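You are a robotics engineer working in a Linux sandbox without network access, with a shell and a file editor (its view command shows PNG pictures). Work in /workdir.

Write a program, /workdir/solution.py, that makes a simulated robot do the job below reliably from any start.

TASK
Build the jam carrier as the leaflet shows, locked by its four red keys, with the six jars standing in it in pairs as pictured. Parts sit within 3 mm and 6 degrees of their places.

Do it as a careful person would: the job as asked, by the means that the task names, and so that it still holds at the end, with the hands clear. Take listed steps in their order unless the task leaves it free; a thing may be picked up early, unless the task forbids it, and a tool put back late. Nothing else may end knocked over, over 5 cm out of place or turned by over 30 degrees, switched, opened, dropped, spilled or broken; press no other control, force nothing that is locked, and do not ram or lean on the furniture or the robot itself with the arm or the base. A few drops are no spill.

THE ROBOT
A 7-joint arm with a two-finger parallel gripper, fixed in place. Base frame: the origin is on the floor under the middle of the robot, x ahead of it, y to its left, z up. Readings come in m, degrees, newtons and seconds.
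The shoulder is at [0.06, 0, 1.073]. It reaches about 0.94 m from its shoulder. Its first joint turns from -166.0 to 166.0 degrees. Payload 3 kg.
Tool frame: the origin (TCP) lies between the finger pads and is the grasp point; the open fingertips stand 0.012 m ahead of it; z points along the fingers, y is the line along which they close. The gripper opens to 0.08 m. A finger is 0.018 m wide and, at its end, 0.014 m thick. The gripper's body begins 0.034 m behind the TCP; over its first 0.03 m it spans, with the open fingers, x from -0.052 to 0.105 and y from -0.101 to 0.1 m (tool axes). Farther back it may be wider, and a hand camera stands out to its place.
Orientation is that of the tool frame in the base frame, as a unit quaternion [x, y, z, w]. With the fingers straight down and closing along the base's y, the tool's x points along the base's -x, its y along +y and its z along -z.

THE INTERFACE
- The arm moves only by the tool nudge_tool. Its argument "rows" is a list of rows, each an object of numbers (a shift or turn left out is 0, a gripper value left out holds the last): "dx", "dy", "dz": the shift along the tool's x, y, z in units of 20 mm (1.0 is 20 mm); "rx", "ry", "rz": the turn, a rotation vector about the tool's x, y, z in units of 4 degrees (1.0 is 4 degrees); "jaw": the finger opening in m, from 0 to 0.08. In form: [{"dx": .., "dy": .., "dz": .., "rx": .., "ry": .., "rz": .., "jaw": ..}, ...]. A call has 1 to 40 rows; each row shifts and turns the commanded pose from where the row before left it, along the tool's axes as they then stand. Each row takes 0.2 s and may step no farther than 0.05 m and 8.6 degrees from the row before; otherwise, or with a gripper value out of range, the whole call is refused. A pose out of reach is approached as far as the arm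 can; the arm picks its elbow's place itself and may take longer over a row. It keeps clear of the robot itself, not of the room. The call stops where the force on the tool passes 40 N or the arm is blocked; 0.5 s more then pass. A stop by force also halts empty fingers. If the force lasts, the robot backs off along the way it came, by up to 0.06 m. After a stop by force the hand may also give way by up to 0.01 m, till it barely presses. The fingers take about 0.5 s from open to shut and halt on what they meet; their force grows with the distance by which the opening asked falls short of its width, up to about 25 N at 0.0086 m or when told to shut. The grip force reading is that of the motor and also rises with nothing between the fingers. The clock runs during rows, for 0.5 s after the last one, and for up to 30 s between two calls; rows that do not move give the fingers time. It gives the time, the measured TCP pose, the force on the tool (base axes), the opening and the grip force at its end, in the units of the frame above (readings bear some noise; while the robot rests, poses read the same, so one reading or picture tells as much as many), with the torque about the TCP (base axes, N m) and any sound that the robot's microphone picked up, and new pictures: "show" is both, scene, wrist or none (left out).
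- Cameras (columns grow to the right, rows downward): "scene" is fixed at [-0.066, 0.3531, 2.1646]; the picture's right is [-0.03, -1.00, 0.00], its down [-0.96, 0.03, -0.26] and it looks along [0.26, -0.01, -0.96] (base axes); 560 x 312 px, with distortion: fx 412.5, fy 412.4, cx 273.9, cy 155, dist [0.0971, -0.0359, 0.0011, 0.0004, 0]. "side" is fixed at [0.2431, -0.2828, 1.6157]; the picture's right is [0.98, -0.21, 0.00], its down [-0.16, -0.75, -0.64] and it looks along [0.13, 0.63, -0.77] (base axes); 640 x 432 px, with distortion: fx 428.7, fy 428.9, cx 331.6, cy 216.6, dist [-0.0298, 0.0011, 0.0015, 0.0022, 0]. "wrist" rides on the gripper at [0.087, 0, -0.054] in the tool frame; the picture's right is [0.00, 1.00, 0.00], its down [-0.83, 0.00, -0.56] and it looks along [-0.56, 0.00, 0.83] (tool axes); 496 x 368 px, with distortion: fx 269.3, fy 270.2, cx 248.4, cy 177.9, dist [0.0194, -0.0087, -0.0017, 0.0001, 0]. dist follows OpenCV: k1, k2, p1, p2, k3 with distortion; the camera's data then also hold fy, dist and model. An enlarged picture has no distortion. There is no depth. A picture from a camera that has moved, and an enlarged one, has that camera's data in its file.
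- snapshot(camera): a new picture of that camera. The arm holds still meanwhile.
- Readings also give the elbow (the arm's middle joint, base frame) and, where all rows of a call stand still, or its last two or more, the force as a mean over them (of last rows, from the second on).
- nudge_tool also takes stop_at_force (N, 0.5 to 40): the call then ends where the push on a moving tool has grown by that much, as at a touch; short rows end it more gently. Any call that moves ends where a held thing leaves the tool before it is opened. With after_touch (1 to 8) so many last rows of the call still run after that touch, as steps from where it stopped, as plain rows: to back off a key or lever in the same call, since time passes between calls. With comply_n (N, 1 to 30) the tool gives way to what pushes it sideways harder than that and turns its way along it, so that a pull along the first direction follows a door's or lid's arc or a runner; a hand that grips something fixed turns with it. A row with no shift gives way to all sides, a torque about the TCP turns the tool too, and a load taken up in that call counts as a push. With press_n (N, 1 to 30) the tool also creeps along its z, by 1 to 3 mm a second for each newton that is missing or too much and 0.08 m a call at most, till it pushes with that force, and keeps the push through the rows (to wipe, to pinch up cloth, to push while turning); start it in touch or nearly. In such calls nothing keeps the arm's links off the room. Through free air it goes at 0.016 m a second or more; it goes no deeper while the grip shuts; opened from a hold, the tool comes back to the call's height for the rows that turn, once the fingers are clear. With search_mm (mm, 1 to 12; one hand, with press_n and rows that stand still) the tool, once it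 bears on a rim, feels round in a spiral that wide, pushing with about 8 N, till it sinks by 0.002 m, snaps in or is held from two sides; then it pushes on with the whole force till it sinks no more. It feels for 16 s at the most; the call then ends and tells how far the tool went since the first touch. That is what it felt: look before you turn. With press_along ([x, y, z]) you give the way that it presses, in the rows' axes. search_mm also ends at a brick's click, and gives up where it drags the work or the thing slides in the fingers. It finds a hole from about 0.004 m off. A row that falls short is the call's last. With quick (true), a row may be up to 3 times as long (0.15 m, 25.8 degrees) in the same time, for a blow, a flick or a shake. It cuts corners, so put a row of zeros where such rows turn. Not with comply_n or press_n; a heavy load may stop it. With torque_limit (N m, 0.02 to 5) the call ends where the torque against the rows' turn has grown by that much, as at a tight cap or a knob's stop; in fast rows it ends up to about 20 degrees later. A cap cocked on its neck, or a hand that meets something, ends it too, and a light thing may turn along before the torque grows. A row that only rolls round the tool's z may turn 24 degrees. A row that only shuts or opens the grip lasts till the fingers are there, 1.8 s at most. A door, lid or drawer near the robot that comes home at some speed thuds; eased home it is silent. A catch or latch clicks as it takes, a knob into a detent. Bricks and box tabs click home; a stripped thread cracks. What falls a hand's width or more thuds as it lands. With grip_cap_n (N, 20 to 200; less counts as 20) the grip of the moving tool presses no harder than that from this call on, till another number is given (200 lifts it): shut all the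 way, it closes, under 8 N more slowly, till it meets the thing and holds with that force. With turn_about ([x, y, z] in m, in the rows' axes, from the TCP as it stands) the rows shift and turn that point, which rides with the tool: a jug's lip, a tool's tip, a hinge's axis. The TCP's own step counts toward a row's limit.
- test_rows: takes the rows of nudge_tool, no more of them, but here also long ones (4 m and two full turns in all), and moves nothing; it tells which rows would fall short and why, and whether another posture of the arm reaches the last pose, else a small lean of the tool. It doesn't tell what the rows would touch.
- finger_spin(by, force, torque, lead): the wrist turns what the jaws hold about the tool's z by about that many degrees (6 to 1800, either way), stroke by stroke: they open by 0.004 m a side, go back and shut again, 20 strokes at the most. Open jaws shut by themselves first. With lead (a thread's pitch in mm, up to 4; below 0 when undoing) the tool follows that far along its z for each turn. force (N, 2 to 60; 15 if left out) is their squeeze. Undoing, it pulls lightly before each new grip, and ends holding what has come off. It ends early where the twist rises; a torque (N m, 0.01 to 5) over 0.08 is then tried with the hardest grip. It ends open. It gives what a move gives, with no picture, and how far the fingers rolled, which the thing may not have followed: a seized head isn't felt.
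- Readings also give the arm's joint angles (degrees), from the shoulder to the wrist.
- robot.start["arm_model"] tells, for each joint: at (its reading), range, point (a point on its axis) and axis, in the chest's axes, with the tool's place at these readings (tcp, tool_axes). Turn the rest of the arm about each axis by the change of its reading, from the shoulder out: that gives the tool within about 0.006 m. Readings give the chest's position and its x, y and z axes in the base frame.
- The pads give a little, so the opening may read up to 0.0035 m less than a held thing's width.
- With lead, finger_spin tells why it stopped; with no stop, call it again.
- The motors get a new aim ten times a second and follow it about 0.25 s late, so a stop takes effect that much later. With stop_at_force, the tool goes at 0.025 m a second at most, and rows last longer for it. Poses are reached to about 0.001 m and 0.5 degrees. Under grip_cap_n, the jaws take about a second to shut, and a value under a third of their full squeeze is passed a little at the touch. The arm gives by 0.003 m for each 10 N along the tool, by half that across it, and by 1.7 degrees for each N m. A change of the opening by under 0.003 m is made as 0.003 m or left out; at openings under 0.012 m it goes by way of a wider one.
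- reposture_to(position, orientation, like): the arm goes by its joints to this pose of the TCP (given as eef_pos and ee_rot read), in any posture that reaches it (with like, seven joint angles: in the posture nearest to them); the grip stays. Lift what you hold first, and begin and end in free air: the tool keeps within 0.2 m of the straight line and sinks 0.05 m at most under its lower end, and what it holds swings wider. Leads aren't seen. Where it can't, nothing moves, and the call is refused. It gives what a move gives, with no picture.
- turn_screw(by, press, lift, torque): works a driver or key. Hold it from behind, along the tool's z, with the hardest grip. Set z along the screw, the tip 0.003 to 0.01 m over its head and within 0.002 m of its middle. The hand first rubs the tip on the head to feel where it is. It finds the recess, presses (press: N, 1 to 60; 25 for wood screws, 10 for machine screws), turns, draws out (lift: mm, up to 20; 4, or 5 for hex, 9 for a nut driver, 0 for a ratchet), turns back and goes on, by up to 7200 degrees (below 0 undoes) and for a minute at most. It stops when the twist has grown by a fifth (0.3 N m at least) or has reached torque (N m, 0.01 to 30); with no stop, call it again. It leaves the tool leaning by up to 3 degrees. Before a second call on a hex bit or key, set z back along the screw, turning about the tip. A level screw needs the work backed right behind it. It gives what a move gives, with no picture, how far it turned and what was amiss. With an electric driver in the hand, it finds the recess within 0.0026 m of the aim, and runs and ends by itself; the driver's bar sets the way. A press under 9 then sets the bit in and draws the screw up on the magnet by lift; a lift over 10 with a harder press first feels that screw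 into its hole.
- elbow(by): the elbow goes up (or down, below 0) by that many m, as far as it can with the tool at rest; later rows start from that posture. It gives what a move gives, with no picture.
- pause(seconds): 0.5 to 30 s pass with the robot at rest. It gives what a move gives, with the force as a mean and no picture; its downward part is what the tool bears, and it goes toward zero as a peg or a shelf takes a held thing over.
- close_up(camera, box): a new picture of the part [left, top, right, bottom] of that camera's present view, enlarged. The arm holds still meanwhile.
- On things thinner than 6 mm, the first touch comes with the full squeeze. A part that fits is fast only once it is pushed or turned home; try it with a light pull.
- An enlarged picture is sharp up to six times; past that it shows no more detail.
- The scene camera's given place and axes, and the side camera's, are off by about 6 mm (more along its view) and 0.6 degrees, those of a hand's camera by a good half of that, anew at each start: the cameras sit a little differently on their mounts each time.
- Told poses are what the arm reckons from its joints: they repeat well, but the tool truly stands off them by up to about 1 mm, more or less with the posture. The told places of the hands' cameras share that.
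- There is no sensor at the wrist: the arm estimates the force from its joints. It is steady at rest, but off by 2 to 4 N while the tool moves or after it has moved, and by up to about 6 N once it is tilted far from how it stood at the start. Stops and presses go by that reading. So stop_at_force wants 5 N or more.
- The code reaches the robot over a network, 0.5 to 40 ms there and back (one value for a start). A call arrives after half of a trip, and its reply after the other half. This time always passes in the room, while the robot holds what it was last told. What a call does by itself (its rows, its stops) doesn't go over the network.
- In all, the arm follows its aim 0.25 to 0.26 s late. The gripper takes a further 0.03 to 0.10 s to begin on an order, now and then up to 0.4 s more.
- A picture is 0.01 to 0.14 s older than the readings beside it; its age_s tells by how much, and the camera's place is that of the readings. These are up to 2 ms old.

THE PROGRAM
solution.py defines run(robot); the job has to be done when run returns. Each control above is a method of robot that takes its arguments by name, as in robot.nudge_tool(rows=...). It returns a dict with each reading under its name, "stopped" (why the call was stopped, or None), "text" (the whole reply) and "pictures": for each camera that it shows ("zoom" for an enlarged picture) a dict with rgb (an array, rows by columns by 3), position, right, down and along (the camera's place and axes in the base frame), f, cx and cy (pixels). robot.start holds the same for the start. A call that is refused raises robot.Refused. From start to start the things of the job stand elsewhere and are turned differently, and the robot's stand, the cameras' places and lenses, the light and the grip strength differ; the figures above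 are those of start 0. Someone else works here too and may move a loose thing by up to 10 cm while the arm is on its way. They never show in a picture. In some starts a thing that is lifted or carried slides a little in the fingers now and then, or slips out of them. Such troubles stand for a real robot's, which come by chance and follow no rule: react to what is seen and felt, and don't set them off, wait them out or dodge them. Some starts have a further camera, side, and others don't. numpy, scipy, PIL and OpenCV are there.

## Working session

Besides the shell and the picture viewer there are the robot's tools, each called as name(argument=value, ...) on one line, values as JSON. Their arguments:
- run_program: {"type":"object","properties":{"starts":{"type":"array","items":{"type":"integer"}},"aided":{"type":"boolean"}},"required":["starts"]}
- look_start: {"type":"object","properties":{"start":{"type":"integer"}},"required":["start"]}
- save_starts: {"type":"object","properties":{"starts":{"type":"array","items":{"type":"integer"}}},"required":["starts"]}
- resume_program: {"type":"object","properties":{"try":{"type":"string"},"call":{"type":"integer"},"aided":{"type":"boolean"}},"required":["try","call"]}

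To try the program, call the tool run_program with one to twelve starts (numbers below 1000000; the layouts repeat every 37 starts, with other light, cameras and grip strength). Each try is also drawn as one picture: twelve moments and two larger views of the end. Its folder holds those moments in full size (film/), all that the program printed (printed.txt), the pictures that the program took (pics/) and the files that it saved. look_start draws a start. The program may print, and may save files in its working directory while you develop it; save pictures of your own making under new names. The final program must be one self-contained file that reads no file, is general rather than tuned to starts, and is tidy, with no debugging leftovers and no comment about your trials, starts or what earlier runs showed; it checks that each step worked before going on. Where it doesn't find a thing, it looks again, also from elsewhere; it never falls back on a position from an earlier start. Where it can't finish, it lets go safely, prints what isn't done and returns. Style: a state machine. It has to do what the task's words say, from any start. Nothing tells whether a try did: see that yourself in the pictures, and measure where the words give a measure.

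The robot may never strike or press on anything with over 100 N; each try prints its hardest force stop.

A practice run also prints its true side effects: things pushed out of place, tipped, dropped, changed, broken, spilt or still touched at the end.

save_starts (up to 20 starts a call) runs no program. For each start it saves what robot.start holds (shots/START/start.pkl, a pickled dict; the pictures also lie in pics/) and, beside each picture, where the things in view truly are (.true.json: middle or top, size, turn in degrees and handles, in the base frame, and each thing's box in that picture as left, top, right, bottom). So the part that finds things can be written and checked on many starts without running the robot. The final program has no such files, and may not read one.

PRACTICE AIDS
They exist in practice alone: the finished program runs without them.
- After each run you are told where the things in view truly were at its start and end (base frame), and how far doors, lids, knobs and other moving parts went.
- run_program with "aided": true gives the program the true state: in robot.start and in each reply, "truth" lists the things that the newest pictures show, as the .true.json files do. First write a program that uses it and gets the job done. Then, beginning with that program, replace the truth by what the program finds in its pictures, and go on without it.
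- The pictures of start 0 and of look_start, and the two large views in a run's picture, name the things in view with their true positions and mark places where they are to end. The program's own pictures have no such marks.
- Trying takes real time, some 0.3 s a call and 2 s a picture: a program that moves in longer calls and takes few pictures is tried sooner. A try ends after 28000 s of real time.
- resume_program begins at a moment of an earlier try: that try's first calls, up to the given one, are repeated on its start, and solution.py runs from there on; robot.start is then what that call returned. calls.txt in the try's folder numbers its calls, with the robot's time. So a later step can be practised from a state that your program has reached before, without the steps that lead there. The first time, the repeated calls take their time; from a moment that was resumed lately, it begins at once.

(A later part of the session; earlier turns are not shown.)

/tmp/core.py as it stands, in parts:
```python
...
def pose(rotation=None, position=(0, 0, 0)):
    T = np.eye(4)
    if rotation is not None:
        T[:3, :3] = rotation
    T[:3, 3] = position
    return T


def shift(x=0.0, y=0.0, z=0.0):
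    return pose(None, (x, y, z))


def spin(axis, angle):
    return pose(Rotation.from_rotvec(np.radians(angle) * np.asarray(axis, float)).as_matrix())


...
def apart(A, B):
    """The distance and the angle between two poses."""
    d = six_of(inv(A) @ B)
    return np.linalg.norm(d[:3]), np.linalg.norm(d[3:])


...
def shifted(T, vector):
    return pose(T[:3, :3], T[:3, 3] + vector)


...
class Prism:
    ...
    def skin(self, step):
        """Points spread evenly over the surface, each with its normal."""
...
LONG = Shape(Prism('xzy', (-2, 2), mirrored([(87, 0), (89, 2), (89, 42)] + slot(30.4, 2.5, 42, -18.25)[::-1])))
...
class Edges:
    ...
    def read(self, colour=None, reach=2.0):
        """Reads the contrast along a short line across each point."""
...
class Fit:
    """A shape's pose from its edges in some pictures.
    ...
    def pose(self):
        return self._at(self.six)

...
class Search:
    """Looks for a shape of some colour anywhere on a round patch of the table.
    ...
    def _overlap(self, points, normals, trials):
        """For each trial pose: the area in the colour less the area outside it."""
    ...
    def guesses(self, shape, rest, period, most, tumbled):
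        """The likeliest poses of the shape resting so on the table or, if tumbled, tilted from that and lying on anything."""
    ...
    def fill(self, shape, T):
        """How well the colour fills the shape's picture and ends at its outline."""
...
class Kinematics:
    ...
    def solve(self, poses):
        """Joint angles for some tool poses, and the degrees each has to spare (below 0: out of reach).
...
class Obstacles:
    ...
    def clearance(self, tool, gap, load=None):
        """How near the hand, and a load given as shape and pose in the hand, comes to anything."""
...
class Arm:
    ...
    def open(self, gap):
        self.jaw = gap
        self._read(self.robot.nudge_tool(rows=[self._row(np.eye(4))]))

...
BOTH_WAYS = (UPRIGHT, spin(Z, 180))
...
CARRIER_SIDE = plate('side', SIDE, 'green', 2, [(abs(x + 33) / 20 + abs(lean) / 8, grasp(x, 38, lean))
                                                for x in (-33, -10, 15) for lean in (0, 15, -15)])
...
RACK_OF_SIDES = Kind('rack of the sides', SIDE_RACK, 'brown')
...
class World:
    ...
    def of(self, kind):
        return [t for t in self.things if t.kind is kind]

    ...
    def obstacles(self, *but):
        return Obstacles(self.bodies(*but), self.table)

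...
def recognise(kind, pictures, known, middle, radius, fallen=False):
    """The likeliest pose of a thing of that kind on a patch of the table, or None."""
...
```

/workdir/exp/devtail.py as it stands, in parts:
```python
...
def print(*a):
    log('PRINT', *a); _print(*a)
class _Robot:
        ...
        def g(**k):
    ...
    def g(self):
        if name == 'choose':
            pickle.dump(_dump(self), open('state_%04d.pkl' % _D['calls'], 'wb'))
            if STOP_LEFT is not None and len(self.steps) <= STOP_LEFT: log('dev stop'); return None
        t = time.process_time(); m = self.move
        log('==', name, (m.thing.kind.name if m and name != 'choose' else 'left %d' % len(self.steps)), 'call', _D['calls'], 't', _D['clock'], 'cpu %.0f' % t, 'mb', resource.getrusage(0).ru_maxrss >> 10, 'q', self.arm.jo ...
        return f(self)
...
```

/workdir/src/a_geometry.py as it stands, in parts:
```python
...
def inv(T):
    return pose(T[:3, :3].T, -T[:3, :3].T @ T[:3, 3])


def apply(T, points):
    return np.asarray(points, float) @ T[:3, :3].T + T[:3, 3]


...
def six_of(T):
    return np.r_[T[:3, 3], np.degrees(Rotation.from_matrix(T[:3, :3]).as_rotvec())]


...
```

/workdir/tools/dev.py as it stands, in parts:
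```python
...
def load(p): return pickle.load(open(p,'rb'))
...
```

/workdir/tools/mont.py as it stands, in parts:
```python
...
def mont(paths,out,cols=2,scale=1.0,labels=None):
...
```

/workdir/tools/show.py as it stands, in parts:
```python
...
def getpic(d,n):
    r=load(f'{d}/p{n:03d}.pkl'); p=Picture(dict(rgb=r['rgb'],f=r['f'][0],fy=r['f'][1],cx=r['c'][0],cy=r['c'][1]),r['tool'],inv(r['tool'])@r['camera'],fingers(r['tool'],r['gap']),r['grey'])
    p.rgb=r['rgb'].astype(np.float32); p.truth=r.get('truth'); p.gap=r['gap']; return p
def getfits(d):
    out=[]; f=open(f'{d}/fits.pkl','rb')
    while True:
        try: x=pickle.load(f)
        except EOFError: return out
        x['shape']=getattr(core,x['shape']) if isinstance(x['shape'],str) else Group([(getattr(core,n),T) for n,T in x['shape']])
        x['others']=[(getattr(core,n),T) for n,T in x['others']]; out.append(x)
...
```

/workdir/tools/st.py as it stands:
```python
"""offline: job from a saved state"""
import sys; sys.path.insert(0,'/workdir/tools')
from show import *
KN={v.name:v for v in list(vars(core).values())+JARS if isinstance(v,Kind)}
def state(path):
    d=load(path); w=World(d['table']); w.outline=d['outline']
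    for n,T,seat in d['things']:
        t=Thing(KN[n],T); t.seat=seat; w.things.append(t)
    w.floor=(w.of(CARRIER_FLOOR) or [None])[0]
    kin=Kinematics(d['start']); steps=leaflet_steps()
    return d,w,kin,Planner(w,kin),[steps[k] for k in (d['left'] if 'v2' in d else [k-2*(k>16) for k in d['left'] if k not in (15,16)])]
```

View /workdir/pics/m.png

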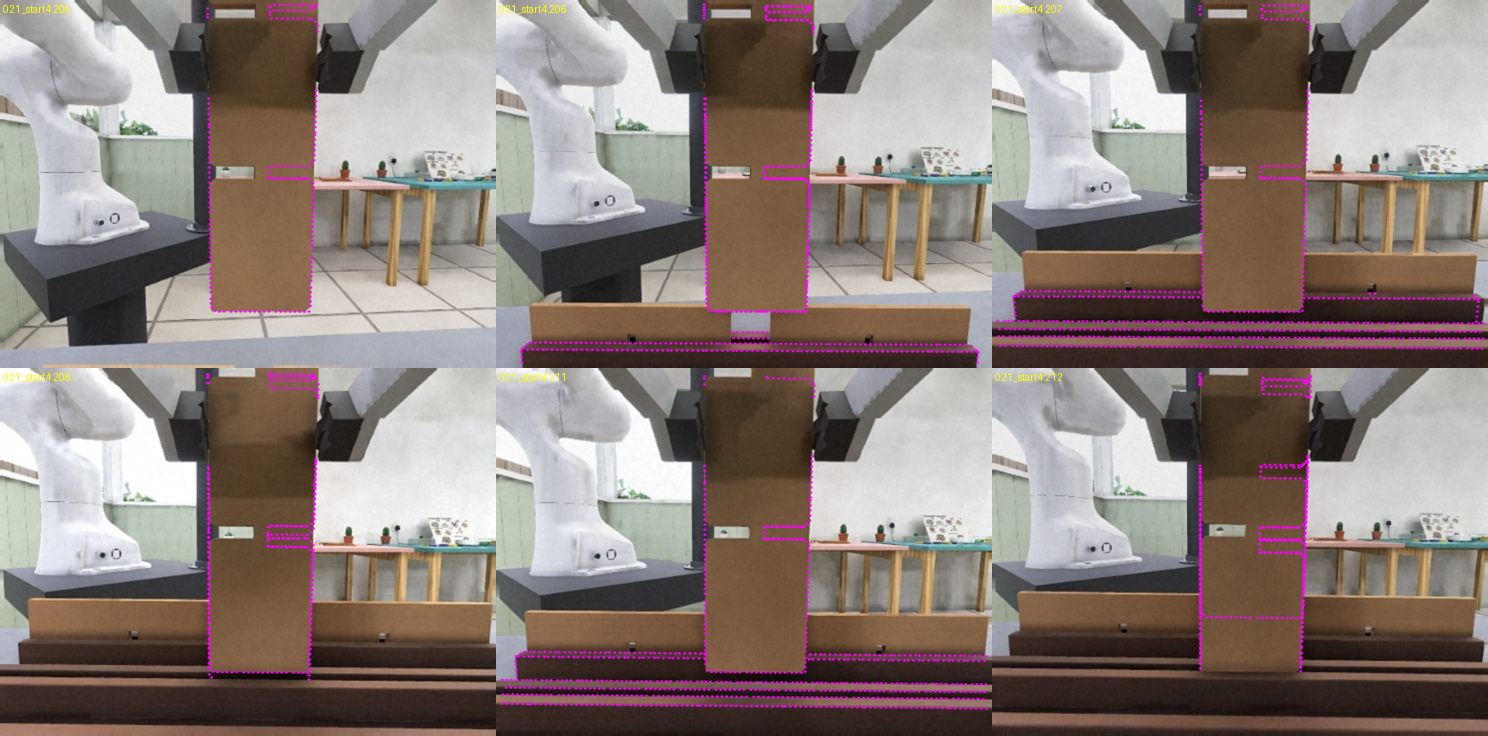

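```bash
cd /workdir && awk '/== grip long divider call 6/{f=1} f' runs/021_start4/log.txt | cut -c1-150 | grep -E "fit|move|expect|closed|== slot" | head -70; cat > /tmp/q.py <<'E'
import sys; sys.path.insert(0,'/workdir/tools')
from show import *
from st import *
d='runs/021_start4'; F=getfits(d)
import glob
dd,world,kin,P,steps=state(sorted(glob.glob(d+'/state_0*.pkl'))[0])
R=world.of(RACK_OF_SIDES)[0].pose
print('true long in rack', apply(inv(R),(168,588,769)), 'end', apply(inv(R),(171,594,837)))
for x in F:
    if x['pics'][-1]>=203:
        if x['who']=='sight' and x['shape'] is core.SIDE_RACK: print(x['pics'],'rack',six_of(inv(R)@x['pose']).round(1))
        if x['who']=='see_held': print(x['pics'],'  ends',apply(inv(R)@x['pose'],[(89,0,21),(-89,0,21)]).round(1).tolist())
E
OMP_NUM_THREADS=1 python /tmp/q.py; sed -n 140,290p src/a_geometry.py | grep -n "RACK" 
```

```text
move grip True err [0.3 0.6 -0.3] ang 0.42 F [-1.9 -2.5 0.] gap 56.1
closed 40.9 F [3. -0.7 0.1]
fit see_held LONG [204] six [0.2 0. -0. -0.1 -0.2 0.1] sup 0.59 n 190
fit see_held LONG [204] six [0.1 0. 0.1 -0.1 -0.2 0.1] sup 0.59 n 189
fit see_held LONG [204] six [0.1 0. -0. -0.1 -0.2 0.1] sup 0.59 n 190
== slot_in long divider call 623 t 859.7 cpu 150 mb 291 q [51. 52. 30. 67. 6. 106. -141.]
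fit see_held LONG [205] six [-0.3 -0. 0.1 -0. 0.3 0.] sup 0.66 n 190
fit sight SIDE_RACK [205] six [0. 0. 0. 0. 0. 0.] sup 0.00 n 0
fit see_held LONG [206] six [-0.3 -0. 0.4 -0. 0.3 0.] sup 0.64 n 191
fit see_held LONG [206] six [-0.5 -0.1 0.5 -0. 0.5 0.] sup 0.65 n 191
fit sight SIDE_RACK [205, 206] six [1.7 0.1 -0.4 0. -0.3 0.] sup 0.47 n 129
fit see_held LONG [207] six [-0.1 -0. -0.2 -0. 0.2 0.] sup 0.65 n 191
fit sight SIDE_RACK [205, 206, 207] six [0.4 -1.1 -1.8 -0.6 -0.2 0.2] sup 0.74 n 398
move go True err [0.1 -0.2 -0.6] ang 0.20 F [-1.6 -0.7 -0.4] gap 40.9
move go True err [0.3 -0.2 5.1] ang 0.41 F [-1.2 -0.4 12.8] gap 40.9
move push False err [0.1 -0.2 16.7] ang 0.53 F [1.3 -1.7 -0.6] gap 40.9
fit see_held LONG [208] six [0. 0. 0.1 -0.2 0.3 0.3] sup 0.57 n 169
fit see_held LONG [208] six [-1.9 0.1 -2.7 -0.2 -0.4 0.2] sup 0.68 n 174
expect 20.2 of 5.0 [0.1 -1.1 20. 0.8 0.1 0.3]
move back_off True err [0. 1. -0.4] ang 0.44 F [-0.5 -0.3 0.8] gap 40.9
== slot_in long divider call 636 t 878.0 cpu 152 mb 291 q [68. 49. 3. 66. 22. 109. -151.]
fit see_held LONG [209] six [0.1 -0.1 0.4 -0. -0.2 0.] sup 0.68 n 173
fit sight SIDE_RACK [209] six [0. 0. 0. 0. 0. 0.] sup 0.00 n 0
fit see_held LONG [210] six [-0. -0. -0. 0. 0. -0.] sup 0.68 n 173
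fit sight SIDE_RACK [209, 210] six [0.1 -0.2 -0.5 0. 0. 0.1] sup 0.54 n 84
fit see_held LONG [211] six [-0.3 -0.1 0.2 -0.1 0.3 0.1] sup 0.69 n 174
fit sight SIDE_RACK [209, 210, 211] six [-2.1 2.7 2.7 0.8 0. -0.1] sup 0.77 n 445
move go True err [-0. -0. 0.2] ang 0.10 F [-1.7 -1.4 -0.1] gap 40.9
move go True err [0.3 0.5 3.3] ang 0.36 F [-1.3 -1. 8.6] gap 40.9
move push False err [0.4 0.4 15.3] ang 0.34 F [0.8 -1.5 -1.] gap 40.9
fit see_held LONG [212] six [0.2 0.1 -0.1 -0.1 0.4 0.1] sup 0.65 n 149
fit see_held LONG [212] six [4.2 0.1 3.4 -0.2 0.7 0.1] sup 0.59 n 163
fit see_held LONG [212] six [-18.2 -0.1 -15.4 -0. 0.1 0.1] sup 0.58 n 136
expect 15.2 of 5.0 [0.4 0.1 15.1 -0.2 -0.1 0.1]
move back_off True err [-0.3 0. -0.2] ang 0.62 F [-0.1 -0.4 -0.2] gap 40.9
fit see_held LONG [213] six [-0.8 -0.1 -0.4 -0. -0.1 0.1] sup 0.69 n 174
== slot_in long divider call 650 t 895.2 cpu 152 mb 291 q [67. 49. 6. 66. 21. 109. -150.]
fit see_held LONG [214] six [-0.4 -0.1 0.2 -0. 0.4 0.] sup 0.68 n 173
fit sight SIDE_RACK [214] six [0. 0. 0. 0. 0. 0.] sup 0.00 n 0
fit see_held LONG [215] six [-0.4 -0. 0.3 -0. 0.3 0.] sup 0.68 n 177
fit sight SIDE_RACK [214, 215] six [0.2 0.5 0.4 -0.1 -0. 0.] sup 0.53 n 136
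fit see_held LONG [216] six [0.1 0. -0.2 -0. 0. -0.] sup 0.69 n 176
fit sight SIDE_RACK [214, 215, 216] six [0.5 -1.4 -1.8 -0.3 -0.1 0.1] sup 0.72 n 449
move go True err [0.4 -0.1 0.6] ang 0.35 F [0.1 -1.2 0.4] gap 40.9
move go True err [0.5 0.6 4.4] ang 0.35 F [-0.6 -0.3 8.3] gap 40.9
move push False err [0.4 0.5 16.8] ang 0.35 F [-1. -1.3 -0.4] gap 40.9
fit see_held LONG [217] six [0.8 0.1 0.1 -0.2 0.6 0.1] sup 0.62 n 159
fit see_held LONG [217] six [0.6 0.1 -0.4 -0.1 0.4 0.1] sup 0.65 n 152
expect 16.0 of 5.0 [0.4 0.1 16. -0.3 -0.1 0.]
move back_off True err [-0.4 -0.2 -0.1] ang 0.40 F [-1. -1.2 0.3] gap 40.9
== slot_in long divider call 663 t 912.5 cpu 153 mb 291 q [65. 50. 8. 64. 20. 110. -149.]
fit see_held LONG [218] six [-0.8 0. -0.8 0. -0.3 -0.1] sup 0.68 n 175
fit sight SIDE_RACK [218] six [0. 0. 0. 0. 0. 0.] sup 0.00 n 0
fit see_held LONG [219] six [0. -0. 0.1 0. -0. -0.] sup 0.67 n 175
fit sight SIDE_RACK [218, 219] six [-0.4 1. 0.6 0. 0. 0.] sup 0.54 n 137
fit see_held LONG [220] six [-0.3 0. -0.2 -0. 0.3 0.] sup 0.68 n 174
fit sight SIDE_RACK [218, 219, 220] six [-0.4 0.2 0.5 0.4 -0.1 0.1] sup 0.75 n 444
move go True err [-0.5 -0.3 -0.2] ang 0.28 F [0.4 -1.6 1.4] gap 40.9
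move go True err [0. -0. -0.8] ang 0.39 F [-1.7 0.1 -0.1] gap 40.9
move push True err [0.5 -0.7 2.8] ang 0.14 F [-1.6 -1.4 7.4] gap 40.9
fit see_held LONG [221] six [0.3 -0. 0.3 0.1 -0.6 -0.1] sup 0.61 n 133
fit see_held LONG [221] six [-8.1 -0.1 -6.7 0.1 -0.8 -0.1] sup 0.69 n 120
expect 3.0 of 5.0 [0.5 -0.6 2.5 0.6 0.2 -0.]
fit sight LONG [222] six [0.2 -4.2 0.2 0.8 0.3 -0.2] sup 0.48 n 209
move back_off True err [0.2 0.1 -0.5] ang 0.15 F [0.8 -1.7 -1.3] gap 51.8
true long in rack [  1.07 -20.85  30.99] end [ -1.37 -14.54  98.99]
[204]   ends [[38.2, -40.5, 126.7], [166.9, 82.4, 124.7]]
[204]   ends [[38.2, -40.5, 126.6], [166.9, 82.5, 124.6]]
[204]   ends [[38.2, -40.5, 126.7], [166.9, 82.4, 124.7]]
[205]   ends [[0.6, -21.3, 285.6], [-0.6, -19.0, 107.7]]
[205] rack [-0.8 -0.   0.2  0.5  0.5  0.3]
[206]   ends [[0.8, -22.0, 246.2], [-0.4, -19.2, 68.2]]
[206]   ends [[0.8, -22.4, 246.2], [-0.3, -19.2, 68.2]]
[205, 206] rack [ 1.   0.1 -0.1  0.5  0.2  0.4]
[207]   ends [[1.9, -22.0, 213.8], [0.9, -19.1, 35.8]]
[205, 206, 207] rack [ 1.4 -1.2 -1.9 -0.1 -0.   0.6]
[208]   ends [[1.7, -20.5, 200.7], [1.7, -21.1, 22.7]]
[208]   ends [[1.9, -18.5, 204.1], [1.7, -21.3, 26.1]]
[209]   ends [[3.0, -20.3, 284.4], [2.9, -21.1, 106.4]]
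[209] rack [ 1.4 -1.2 -1.9 -0.1 -0.   0.6]
[210]   ends [[1.8, -20.3, 243.7], [1.4, -20.9, 65.7]]
[209, 210] rack [ 1.5 -1.4 -2.4 -0.1 -0.   0.6]
[211]   ends [[2.4, -22.3, 211.3], [2.5, -22.5, 33.3]]
[209, 210, 211] rack [-0.6  1.5  0.3  0.7  0.   0.6]
[212]   ends [[-0.5, -20.9, 201.2], [-0.9, -18.3, 23.2]]
[212]   ends [[-0.7, -21.4, 195.9], [-0.8, -18.0, 17.9]]
[212]   ends [[-0.2, -20.6, 225.2], [-0.9, -18.9, 47.2]]
[213]   ends [[-1.2, -16.9, 301.1], [1.5, -12.5, 123.2]]
[214]   ends [[-0.7, -21.5, 286.3], [-0.3, -18.0, 108.4]]
[214] rack [-0.6  1.5  0.3  0.7  0.   0.6]
[215]   ends [[-0.3, -20.7, 246.8], [-0.0, -17.3, 68.8]]
[214, 215] rack [-0.4  1.9  0.7  0.5 -0.   0.6]
[216]   ends [[-0.6, -19.1, 214.3], [0.2, -17.5, 36.3]]
[214, 215, 216] rack [ 0.2  0.4 -1.1  0.3 -0.1  0.7]
[217]   ends [[-0.2, -20.7, 200.8], [0.1, -19.0, 22.8]]
[217]   ends [[-0.1, -20.1, 201.3], [0.1, -19.0, 23.3]]
[218]   ends [[0.0, -19.5, 285.7], [0.3, -18.6, 107.7]]
[218] rack [ 0.2  0.4 -1.1  0.3 -0.1  0.7]
[219]   ends [[0.5, -20.0, 244.8], [0.5, -19.4, 66.8]]
[218, 219] rack [-0.3  1.4 -0.5  0.3 -0.   0.7]
[220]   ends [[0.3, -19.9, 214.0], [0.5, -18.1, 36.0]]
[218, 219, 220] rack [-0.7  1.7 -0.1  0.7 -0.1  0.8]
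[221]   ends [[-1.1, -18.9, 188.1], [-0.7, -18.6, 10.1]]
[221]   ends [[-0.9, -18.3, 199.2], [-0.7, -18.8, 21.2]]
116:RACKED_ENDS = Shape(*[Prism('xzy', (y - 5, y + 5), [(u, max(v + 8, 29)) for u, v in END_OUTLINE]) for y in (-25, 25)])
118:RACKED_SIDES = Shape(box(-113, 113, 16, 24, 25, 54), box(-113, 113, 56, 64, 25, 54))
133:END_RACK = rack(84, 46, 29, [(-25, 5.5), (25, 5.5)])
134:SIDE_RACK = rack(130, 82, 25, [(-60, 2.5), (-20, 2.5), (20, 4.5), (60, 4.5)])
135:RACK_PLATE = Shape(box(-130, 130, -82, 82, 0, 15), step=12.0)
```

```bash
cd /workdir && python tools/show.py runs/021_start5 95r 98r runs/021_start4 184r runs/021_start12 39r runs/021_start2 51r runs/021_start13 37r runs/021_start19 39r runs/021_start17 33r 82r c3; cat tools/st.py tools/rectest.py
```

```text
"""offline: job from a saved state"""
import sys; sys.path.insert(0,'/workdir/tools')
from show import *
KN={v.name:v for v in list(vars(core).values())+JARS if isinstance(v,Kind)}
def state(path):
    d=load(path); w=World(d['table']); w.outline=d['outline']
    for n,T,seat in d['things']:
        t=Thing(KN[n],T); t.seat=seat; w.things.append(t)
    w.floor=(w.of(CARRIER_FLOOR) or [None])[0]
    kin=Kinematics(d['start']); steps=leaflet_steps()
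    return d,w,kin,Planner(w,kin),[steps[k] for k in (d['left'] if 'v2' in d else [k-2*(k>16) for k in d['left'] if k not in (15,16)])]
"""recognition of the survey pictures against the earlier result"""
import sys; sys.path.insert(0,'/workdir/tools')
from st import *
for s in eval(sys.argv[1]):
    w=world7(s); names=sorted(os.path.basename(f)[:-4] for f in glob.glob(f'runs/007_start{s}/*.pkl'))
    pics=[pic7(s,n) for n in names if n[0] in sys.argv[2] and n!='truth']; W=World(740); mid=w.floor.pose[:3,3]; out=[]; t=time.time()
    for kind in KINDS:
        for k in range(kind.count):
            T=recognise(kind,pics,W.known(),*((w.of(kind)[0].pose[:3,3],300) if kind is STANDING_LEAFLET else (mid,650)))
            if T is None: out.append(kind.name+' NONE'); continue
            th=W.add(kind,T); e=min(np.linalg.norm(th.middle-o.middle) for o in w.of(kind))
            if e>2.5: out.append(f'{kind.name} {e:.0f}')
    print(s,len(pics),'%.0fs'%(time.time()-t),out,flush=True)
```

View /workdir/pics/m.png

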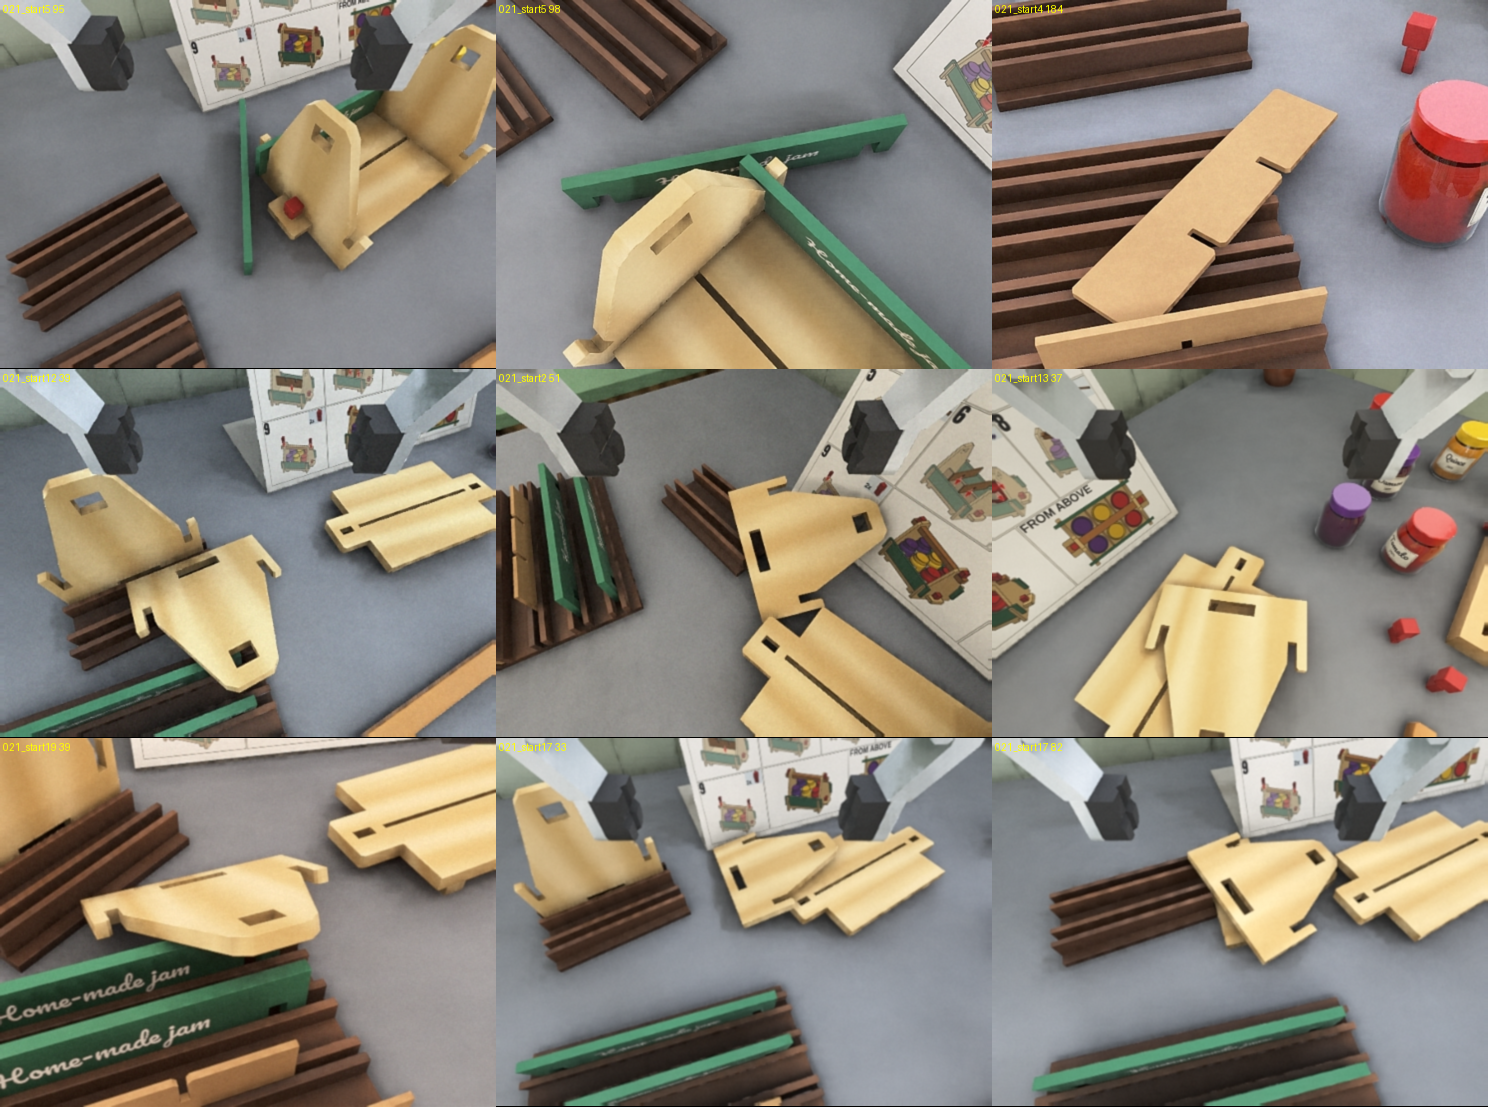

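```bash
cd /workdir && cat > /tmp/q.py <<'E'
import sys; sys.path.insert(0,'/workdir/tools')
from st import *
d='runs/021_start4'; F=getfits(d)
flip=shift(0,0,21)@spin(X,180)@shift(0,0,-21)
for x in F:
    if x['who']=='sight' and x['shape'] is core.LONG and x['pics'][-1]>200:
        P=[getpic(d,n) for n in x['pics']]
        print(x['pics'],[round(Fit(LONG,x['guess']@T,P,x['slack'],x['frame'],x['others'],'wood').support,2) for T in (np.eye(4),flip)])
import glob
fs=sorted(glob.glob('runs/021_start5/state_0*.pkl')); print(fs[-3:])
dd,w,kin,P,steps=state(fs[-2])
th=[t for t in w.of(CARRIER_SIDE) if t.seat is None][0]
print('side in carrier',six_of(inv(w.floor.pose)@th.pose).round(1), 'r',np.linalg.norm((th.middle-kin.shoulder)[:2]))
ob=w.obstacles()
for h in CARRIER_SIDE.grasps+CARRIER_SIDE.regrips[:12]:
    print(six_of(h.pose)[:3].round(), [ (round(min(ob.clearance(shifted(th.pose@T@h.pose,r*Z),h.width+14) for r in (0,15,40,70,100)),1), round(kin.solve([th.pose@T@h.pose])[1][0])) for T in BOTH_WAYS])
E
OMP_NUM_THREADS=1 python /tmp/q.py; cat tools/rep.py; cat tools/build.py
```

```text
[202] [np.float64(0.79), np.float64(0.94)]
[202, 203] [np.float64(0.68), np.float64(0.87)]
[222] [np.float64(0.5), np.float64(0.65)]
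['runs/021_start5/state_0341.pkl', 'runs/021_start5/state_0351.pkl', 'runs/021_start5/state_0361.pkl']
side in carrier [-125.6   71.4    0.4   -0.1   -0.3 -122.2] r 715.9528716044636
[-33.   0.  38.] [(np.float64(-1.9), 42), (np.float64(-25.5), 51)]
[-33.   0.  38.] [(np.float64(-11.2), 46), (np.float64(-25.8), 45)]
[-33.   0.  38.] [(np.float64(-2.8), 20), (np.float64(-26.0), 54)]
[-10.   0.  38.] [(np.float64(-14.8), 45), (np.float64(-25.8), 48)]
[-10.   0.  38.] [(np.float64(-25.5), 49), (np.float64(-15.9), 40)]
[-10.   0.  38.] [(np.float64(-7.5), 32), (np.float64(-25.9), 51)]
[15.  0. 38.] [(np.float64(-25.8), 49), (np.float64(-10.8), 45)]
[15.  0. 38.] [(np.float64(-26.0), 52), (np.float64(-7.7), 30)]
[15.  0. 38.] [(np.float64(-19.1), 41), (np.float64(-25.4), 49)]
[ 0.  0. 41.] [(np.float64(-26.0), 51), (np.float64(-8.5), -99)]
[ 0.  0. 41.] [(np.float64(-11.6), -99), (np.float64(-26.0), 17)]
[ 0.  0. 41.] [(np.float64(-25.8), 51), (np.float64(-7.5), -99)]
[ 0.  0. 41.] [(np.float64(-12.0), -99), (np.float64(-25.8), 29)]
[15.  0. 41.] [(np.float64(-25.9), 53), (np.float64(-7.6), -99)]
[15.  0. 41.] [(np.float64(-12.0), -99), (np.float64(-25.9), 16)]
[15.  0. 41.] [(np.float64(-25.7), 53), (np.float64(-6.8), -99)]
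[15.  0. 41.] [(np.float64(-12.0), 12), (np.float64(-27.7), 32)]
[-15.   0.  41.] [(np.float64(-25.9), 50), (np.float64(-10.1), -99)]
[-15.   0.  41.] [(np.float64(-9.4), -99), (np.float64(-25.9), 17)]
[-15.   0.  41.] [(np.float64(-26.0), 50), (np.float64(-8.0), 12)]
[-15.   0.  41.] [(np.float64(-7.2), -99), (np.float64(-25.7), 26)]
def rep(p,*pairs):
    s=open(p).read()
    for a,b in pairs:
        assert s.count(a)==1,(a,s.count(a)); s=s.replace(a,b)
    open(p,'w').write(s)
"""build.py [final] [stop=N] [resume=runs/NNN_startS/state_XXXX.pkl]"""
import sys,glob,base64,zlib
a=dict(x.split('=') if '=' in x else (x,1) for x in sys.argv[1:])
src=''.join(open(f).read() for f in sorted(glob.glob('/workdir/src/*.py')))
if 'final' not in a:
    res=base64.b64encode(zlib.compress(open(a['resume'],'rb').read())).decode() if 'resume' in a else ''
    src+=f"\n\nRESUME={res!r}\nSTOP_LEFT={a.get('stop')}\nSTATES='survey choose locate grip lift pin_bar carry bring roll_over centre_bar drag set_down slide_on drop_key hang_side set_divider cross_divider stand_jar thread_bar push_bar release verify press slot_in put_away recover search inspect give_up'.split()\n"+open('/workdir/exp/devtail.py').read()
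    if 'extra' in a: src+=open(a['extra']).read()
open('/workdir/solution.py','w').write(src); compile(src,'s','exec')
```

```bash
cd /workdir && cat /tmp/stu.py; cat > tools/bench.py <<'E'
"""bench.py [filter]: re-runs the recorded searches for fallen things against the known answer"""
import sys; sys.path.insert(0,'/workdir/tools')
from st import *
def recs(d):
    out=[]; f=open(f'{d}/recs.pkl','rb')
    while True:
        try: out.append(pickle.load(f))
        except EOFError: return out
CASES=eval(open('/workdir/exp/cases.txt').read())
def cases(flt=''):
    for d,lo,hi,truth in CASES:
        if flt not in d: continue
        for r in recs('runs/'+d):
            if lo<=r['pics'][0]<=hi and r['radius']<300 and r['kind']==truth[0] : yield d,r,np.array(truth[1:])
def args(d,r):
    P=[getpic('runs/'+d,n) for n in r['pics']]
    return KN[r['kind']],P,[(getattr(core,n),T,c) for n,T,c in r['known']],r['middle'],r['radius']
if __name__=='__main__':
    good=n=0; T0=time.time()
    for d,r,truth in cases(sys.argv[1] if len(sys.argv)>1 else ''):
        a=args(d,r); t=time.time(); T=core.recognise(*a,fallen=True)
        e=None if T is None else np.linalg.norm(apply(T,a[0].shape.middle)-truth); n+=1; good+=e is not None and e<3.5
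        print(d,r['pics'],'R',r['radius'],'off %.0f'%np.linalg.norm((r['middle']-truth)[:2]),'->',None if e is None else round(e,1),'%.1fs'%(time.time()-t),flush=True)
    print(good,'of',n,'%.0fs'%(time.time()-T0))
E
cat > exp/cases.txt <<'E'
[('021_start17',33,36,('end',449.9,647.4,768.2)),
 ('021_start17',40,43,('end',413.7,687.3,758.5)),
 ('021_start17',62,90,('end',392,688,763)),
 ('021_start12',39,42,('end',289.5,686.3,787)),
 ('021_start12',46,84,('end',308,718,783)),
 ('021_start2',50,99,('end',693,-384,787)),
 ('021_start13',37,40,('end',533.1,428,770.3)),
 ('021_start19',31,140,('end',289,604,788)),
 ('021_start4',182,200,('long divider',265.3,537.5,765)),
]
E
OMP_NUM_THREADS=1 python tools/bench.py
```

```text
import sys; sys.path.insert(0,'/workdir/tools')
from st import *
def recs(d):
    out=[]; f=open(d+'/recs.pkl','rb')
    while True:
        try: out.append(pickle.load(f))
        except EOFError: return out
if __name__=='__main__':
  ims=[]
  for s,first in ((6,135),(4,77),(4,156),(12,142),(17,45),(0,217)):
    d=f'runs/019_start{s}'; r=[r for r in recs(d) if r['pics'][0]==first][0]
    pics=[getpic(d,n) for n in r['pics']]; known=[(getattr(core,n),T,c) for n,T,c in r['known']]; kind=KN[r['kind']]
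    S=Search(pics,kind.colour,known,r['middle'],r['radius'])
    for tumbled in (False,True):
        fits=S.best(kind.shape,kind.rests,360,4,tumbled)
        print(s,kind.name,tumbled,[('%.2f/%.2f'%(f.merit,f.support)) for f in fits])
    ims+=[np.hstack([p.rgb.astype(np.uint8),np.repeat(((e+1)*127).astype(np.uint8)[...,None],3,2)])[::-1,::-1] for p,e in zip(pics[:1],S.evidence)]
  mont(ims,'/workdir/pics/m.png',2)
021_start17 [33, 34] R 200 off 99 -> 0.4 2.9s
021_start17 [35, 36] R 25 off 0 -> 0.2 2.6s
021_start17 [40, 41] R 200 off 54 -> 14.1 1.3s
021_start17 [42, 43] R 25 off 3 -> 0.0 2.0s
021_start17 [62] R 200 off 68 -> 19.7 2.2s
021_start17 [68, 69] R 200 off 68 -> None 3.2s
021_start17 [75, 76] R 200 off 68 -> None 2.8s
021_start17 [82] R 200 off 68 -> 12.0 2.6s
021_start17 [83, 84] R 25 off 0 -> 1.3 2.4s
021_start12 [39, 40] R 200 off 92 -> 0.1 3.1s
021_start12 [41, 42] R 25 off 0 -> None 3.4s
021_start12 [46, 47] R 200 off 37 -> None 3.8s
021_start12 [53, 54] R 200 off 37 -> None 2.9s
021_start12 [60, 61] R 200 off 37 -> None 2.6s
021_start12 [67, 68] R 200 off 37 -> None 3.5s
021_start12 [74, 75] R 200 off 37 -> None 3.0s
021_start12 [81, 82] R 200 off 37 -> None 3.7s
021_start12 [83, 84] R 25 off 0 -> 0.5 4.4s
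021_start2 [50, 51, 52] R 200 off 79 -> 1.5 3.1s
021_start2 [53, 54] R 25 off 1 -> 1.7 3.0s
021_start2 [55, 56] R 200 off 2 -> None 2.8s
021_start2 [57, 58] R 25 off 1 -> 1.6 3.2s
021_start2 [59, 60] R 200 off 3 -> 2.0 2.5s
021_start2 [61, 62] R 25 off 2 -> 1.7 2.9s
021_start2 [63, 64] R 200 off 2 -> 1.4 2.6s
021_start2 [70, 71] R 200 off 2 -> 1.3 2.9s
021_start2 [72, 73] R 25 off 1 -> 1.6 3.0s
021_start2 [74, 75] R 200 off 1 -> 1.5 2.4s
021_start2 [81, 82] R 200 off 1 -> 1.5 2.6s
021_start2 [88, 89] R 200 off 1 -> 1.3 2.4s
021_start2 [90, 91] R 25 off 1 -> 1.5 2.8s
021_start13 [37, 38] R 200 off 141 -> 1.8 2.3s
021_start13 [39, 40] R 25 off 0 -> None 0.9s
021_start19 [31, 32, 33] R 200 off 75 -> 3.1 3.5s
021_start19 [39, 40] R 25 off 7 -> None 2.7s
021_start19 [67, 68, 69] R 200 off 7 -> None 3.0s
021_start19 [75, 76] R 25 off 8 -> None 3.3s
021_start19 [77, 78, 79] R 200 off 8 -> None 3.8s
021_start19 [85, 86] R 25 off 9 -> None 3.5s
021_start19 [87, 88, 89] R 200 off 9 -> 42.7 3.4s
021_start19 [90, 91] R 25 off 6 -> None 2.4s
021_start19 [92, 93, 94] R 200 off 6 -> None 3.8s
021_start19 [100, 101] R 25 off 8 -> None 2.8s
021_start19 [102, 103, 104] R 200 off 8 -> None 3.4s
021_start19 [110, 111] R 25 off 9 -> 1.3 3.2s
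021_start19 [112, 113, 114] R 200 off 9 -> 42.6 3.2s
021_start19 [115, 116] R 25 off 6 -> None 2.8s
021_start19 [117, 118, 119] R 200 off 6 -> 1.1 3.3s
021_start19 [125, 126] R 25 off 8 -> None 2.9s
021_start19 [127, 128, 129] R 200 off 8 -> None 3.9s
021_start19 [135, 136] R 25 off 5 -> None 2.7s
021_start4 [182, 183] R 200 off 41 -> 1.7 3.6s
021_start4 [184, 185] R 25 off 1 -> 3.6 3.3s
021_start4 [186, 187, 188] R 200 off 0 -> 1.6 4.0s
021_start4 [189, 190] R 25 off 2 -> 3.0 3.7s
021_start4 [191, 192, 193] R 200 off 0 -> 1.3 4.1s
021_start4 [194, 195] R 25 off 1 -> 1.4 3.2s
021_start4 [196, 197, 198] R 200 off 0 -> 2.4 4.2s
021_start4 [199, 200] R 25 off 0 -> 1.3 2.9s
29 of 59 179s
```

```bash
cd /workdir && cat > /tmp/q.py <<'E'
import sys; sys.path.insert(0,'/workdir/tools')
from bench import *
truthT={}
for d,r,truth in cases():
    if r['T'] is not None and np.linalg.norm(apply(r['T'],KN[r['kind']].shape.middle)-truth)<3: truthT[d,tuple(truth)]=r['T']
ims=[]
for d,r,truth in cases():
    if (d,r['pics'][0]) in [('021_start12',46),('021_start12',53),('021_start19',67),('021_start19',75),('021_start2',55),('021_start13',39)]:
        kind,P,known,mid,rad=args(d,r); S=Search(P,kind.colour,known,mid,rad); T=truthT[d,tuple(truth)]; sh=kind.shape
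        pts,nr=sh.skin[::7]-sh.middle,sh.normals[::7]
        G=S.guesses(sh,kind.rests[1],360,4,True)
        sc=S._overlap(pts,nr,np.array([T]+G)@shift(*sh.middle))
        f=Fit(sh,T,P,(2,2,2,2,2,2),None,S.known,kind.colour)
        print(d,r['pics'],'true score %.0f'%sc[0],'guesses',sc[1:].round(),[np.round(apart(g@shift(*sh.middle),T@shift(*sh.middle))) for g in G],'true sup %.2f fill %.2f'%(f.support,S.fill(sh,f.pose)))
        for p,e in list(zip(P,S.evidence))[:2]:
            ims.append(np.hstack([p.rgb.astype(np.uint8),np.repeat(((e+1)*127).astype(np.uint8)[...,None],3,2)])[::-1,::-1])
ims=[cv2.resize(i,None,fx=.7,fy=.7) for i in ims]
mont(ims,'/workdir/pics/m.png',2)
E
OMP_NUM_THREADS=1 python /tmp/q.py
```

```text
021_start12 [46, 47] true score 67 guesses [59.] [array([15., 10.])] true sup 0.89 fill 0.91
021_start12 [53, 54] true score 71 guesses [63.] [array([17., 10.])] true sup 0.87 fill 0.89
021_start2 [55, 56] true score 91 guesses [ 91. -inf] [array([ 44., 160.]), array([ 42., 156.])] true sup 0.83 fill 0.92
021_start13 [39, 40] true score 8 guesses [] [] true sup 0.65 fill 0.63
021_start19 [67, 68, 69] true score 135 guesses [144. 138.] [array([37., 23.]), array([6., 6.])] true sup 0.86 fill 0.86
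021_start19 [75, 76] true score 45 guesses [35. 33.] [array([ 17., 112.]), array([48., 58.])] true sup 0.84 fill 0.67
```

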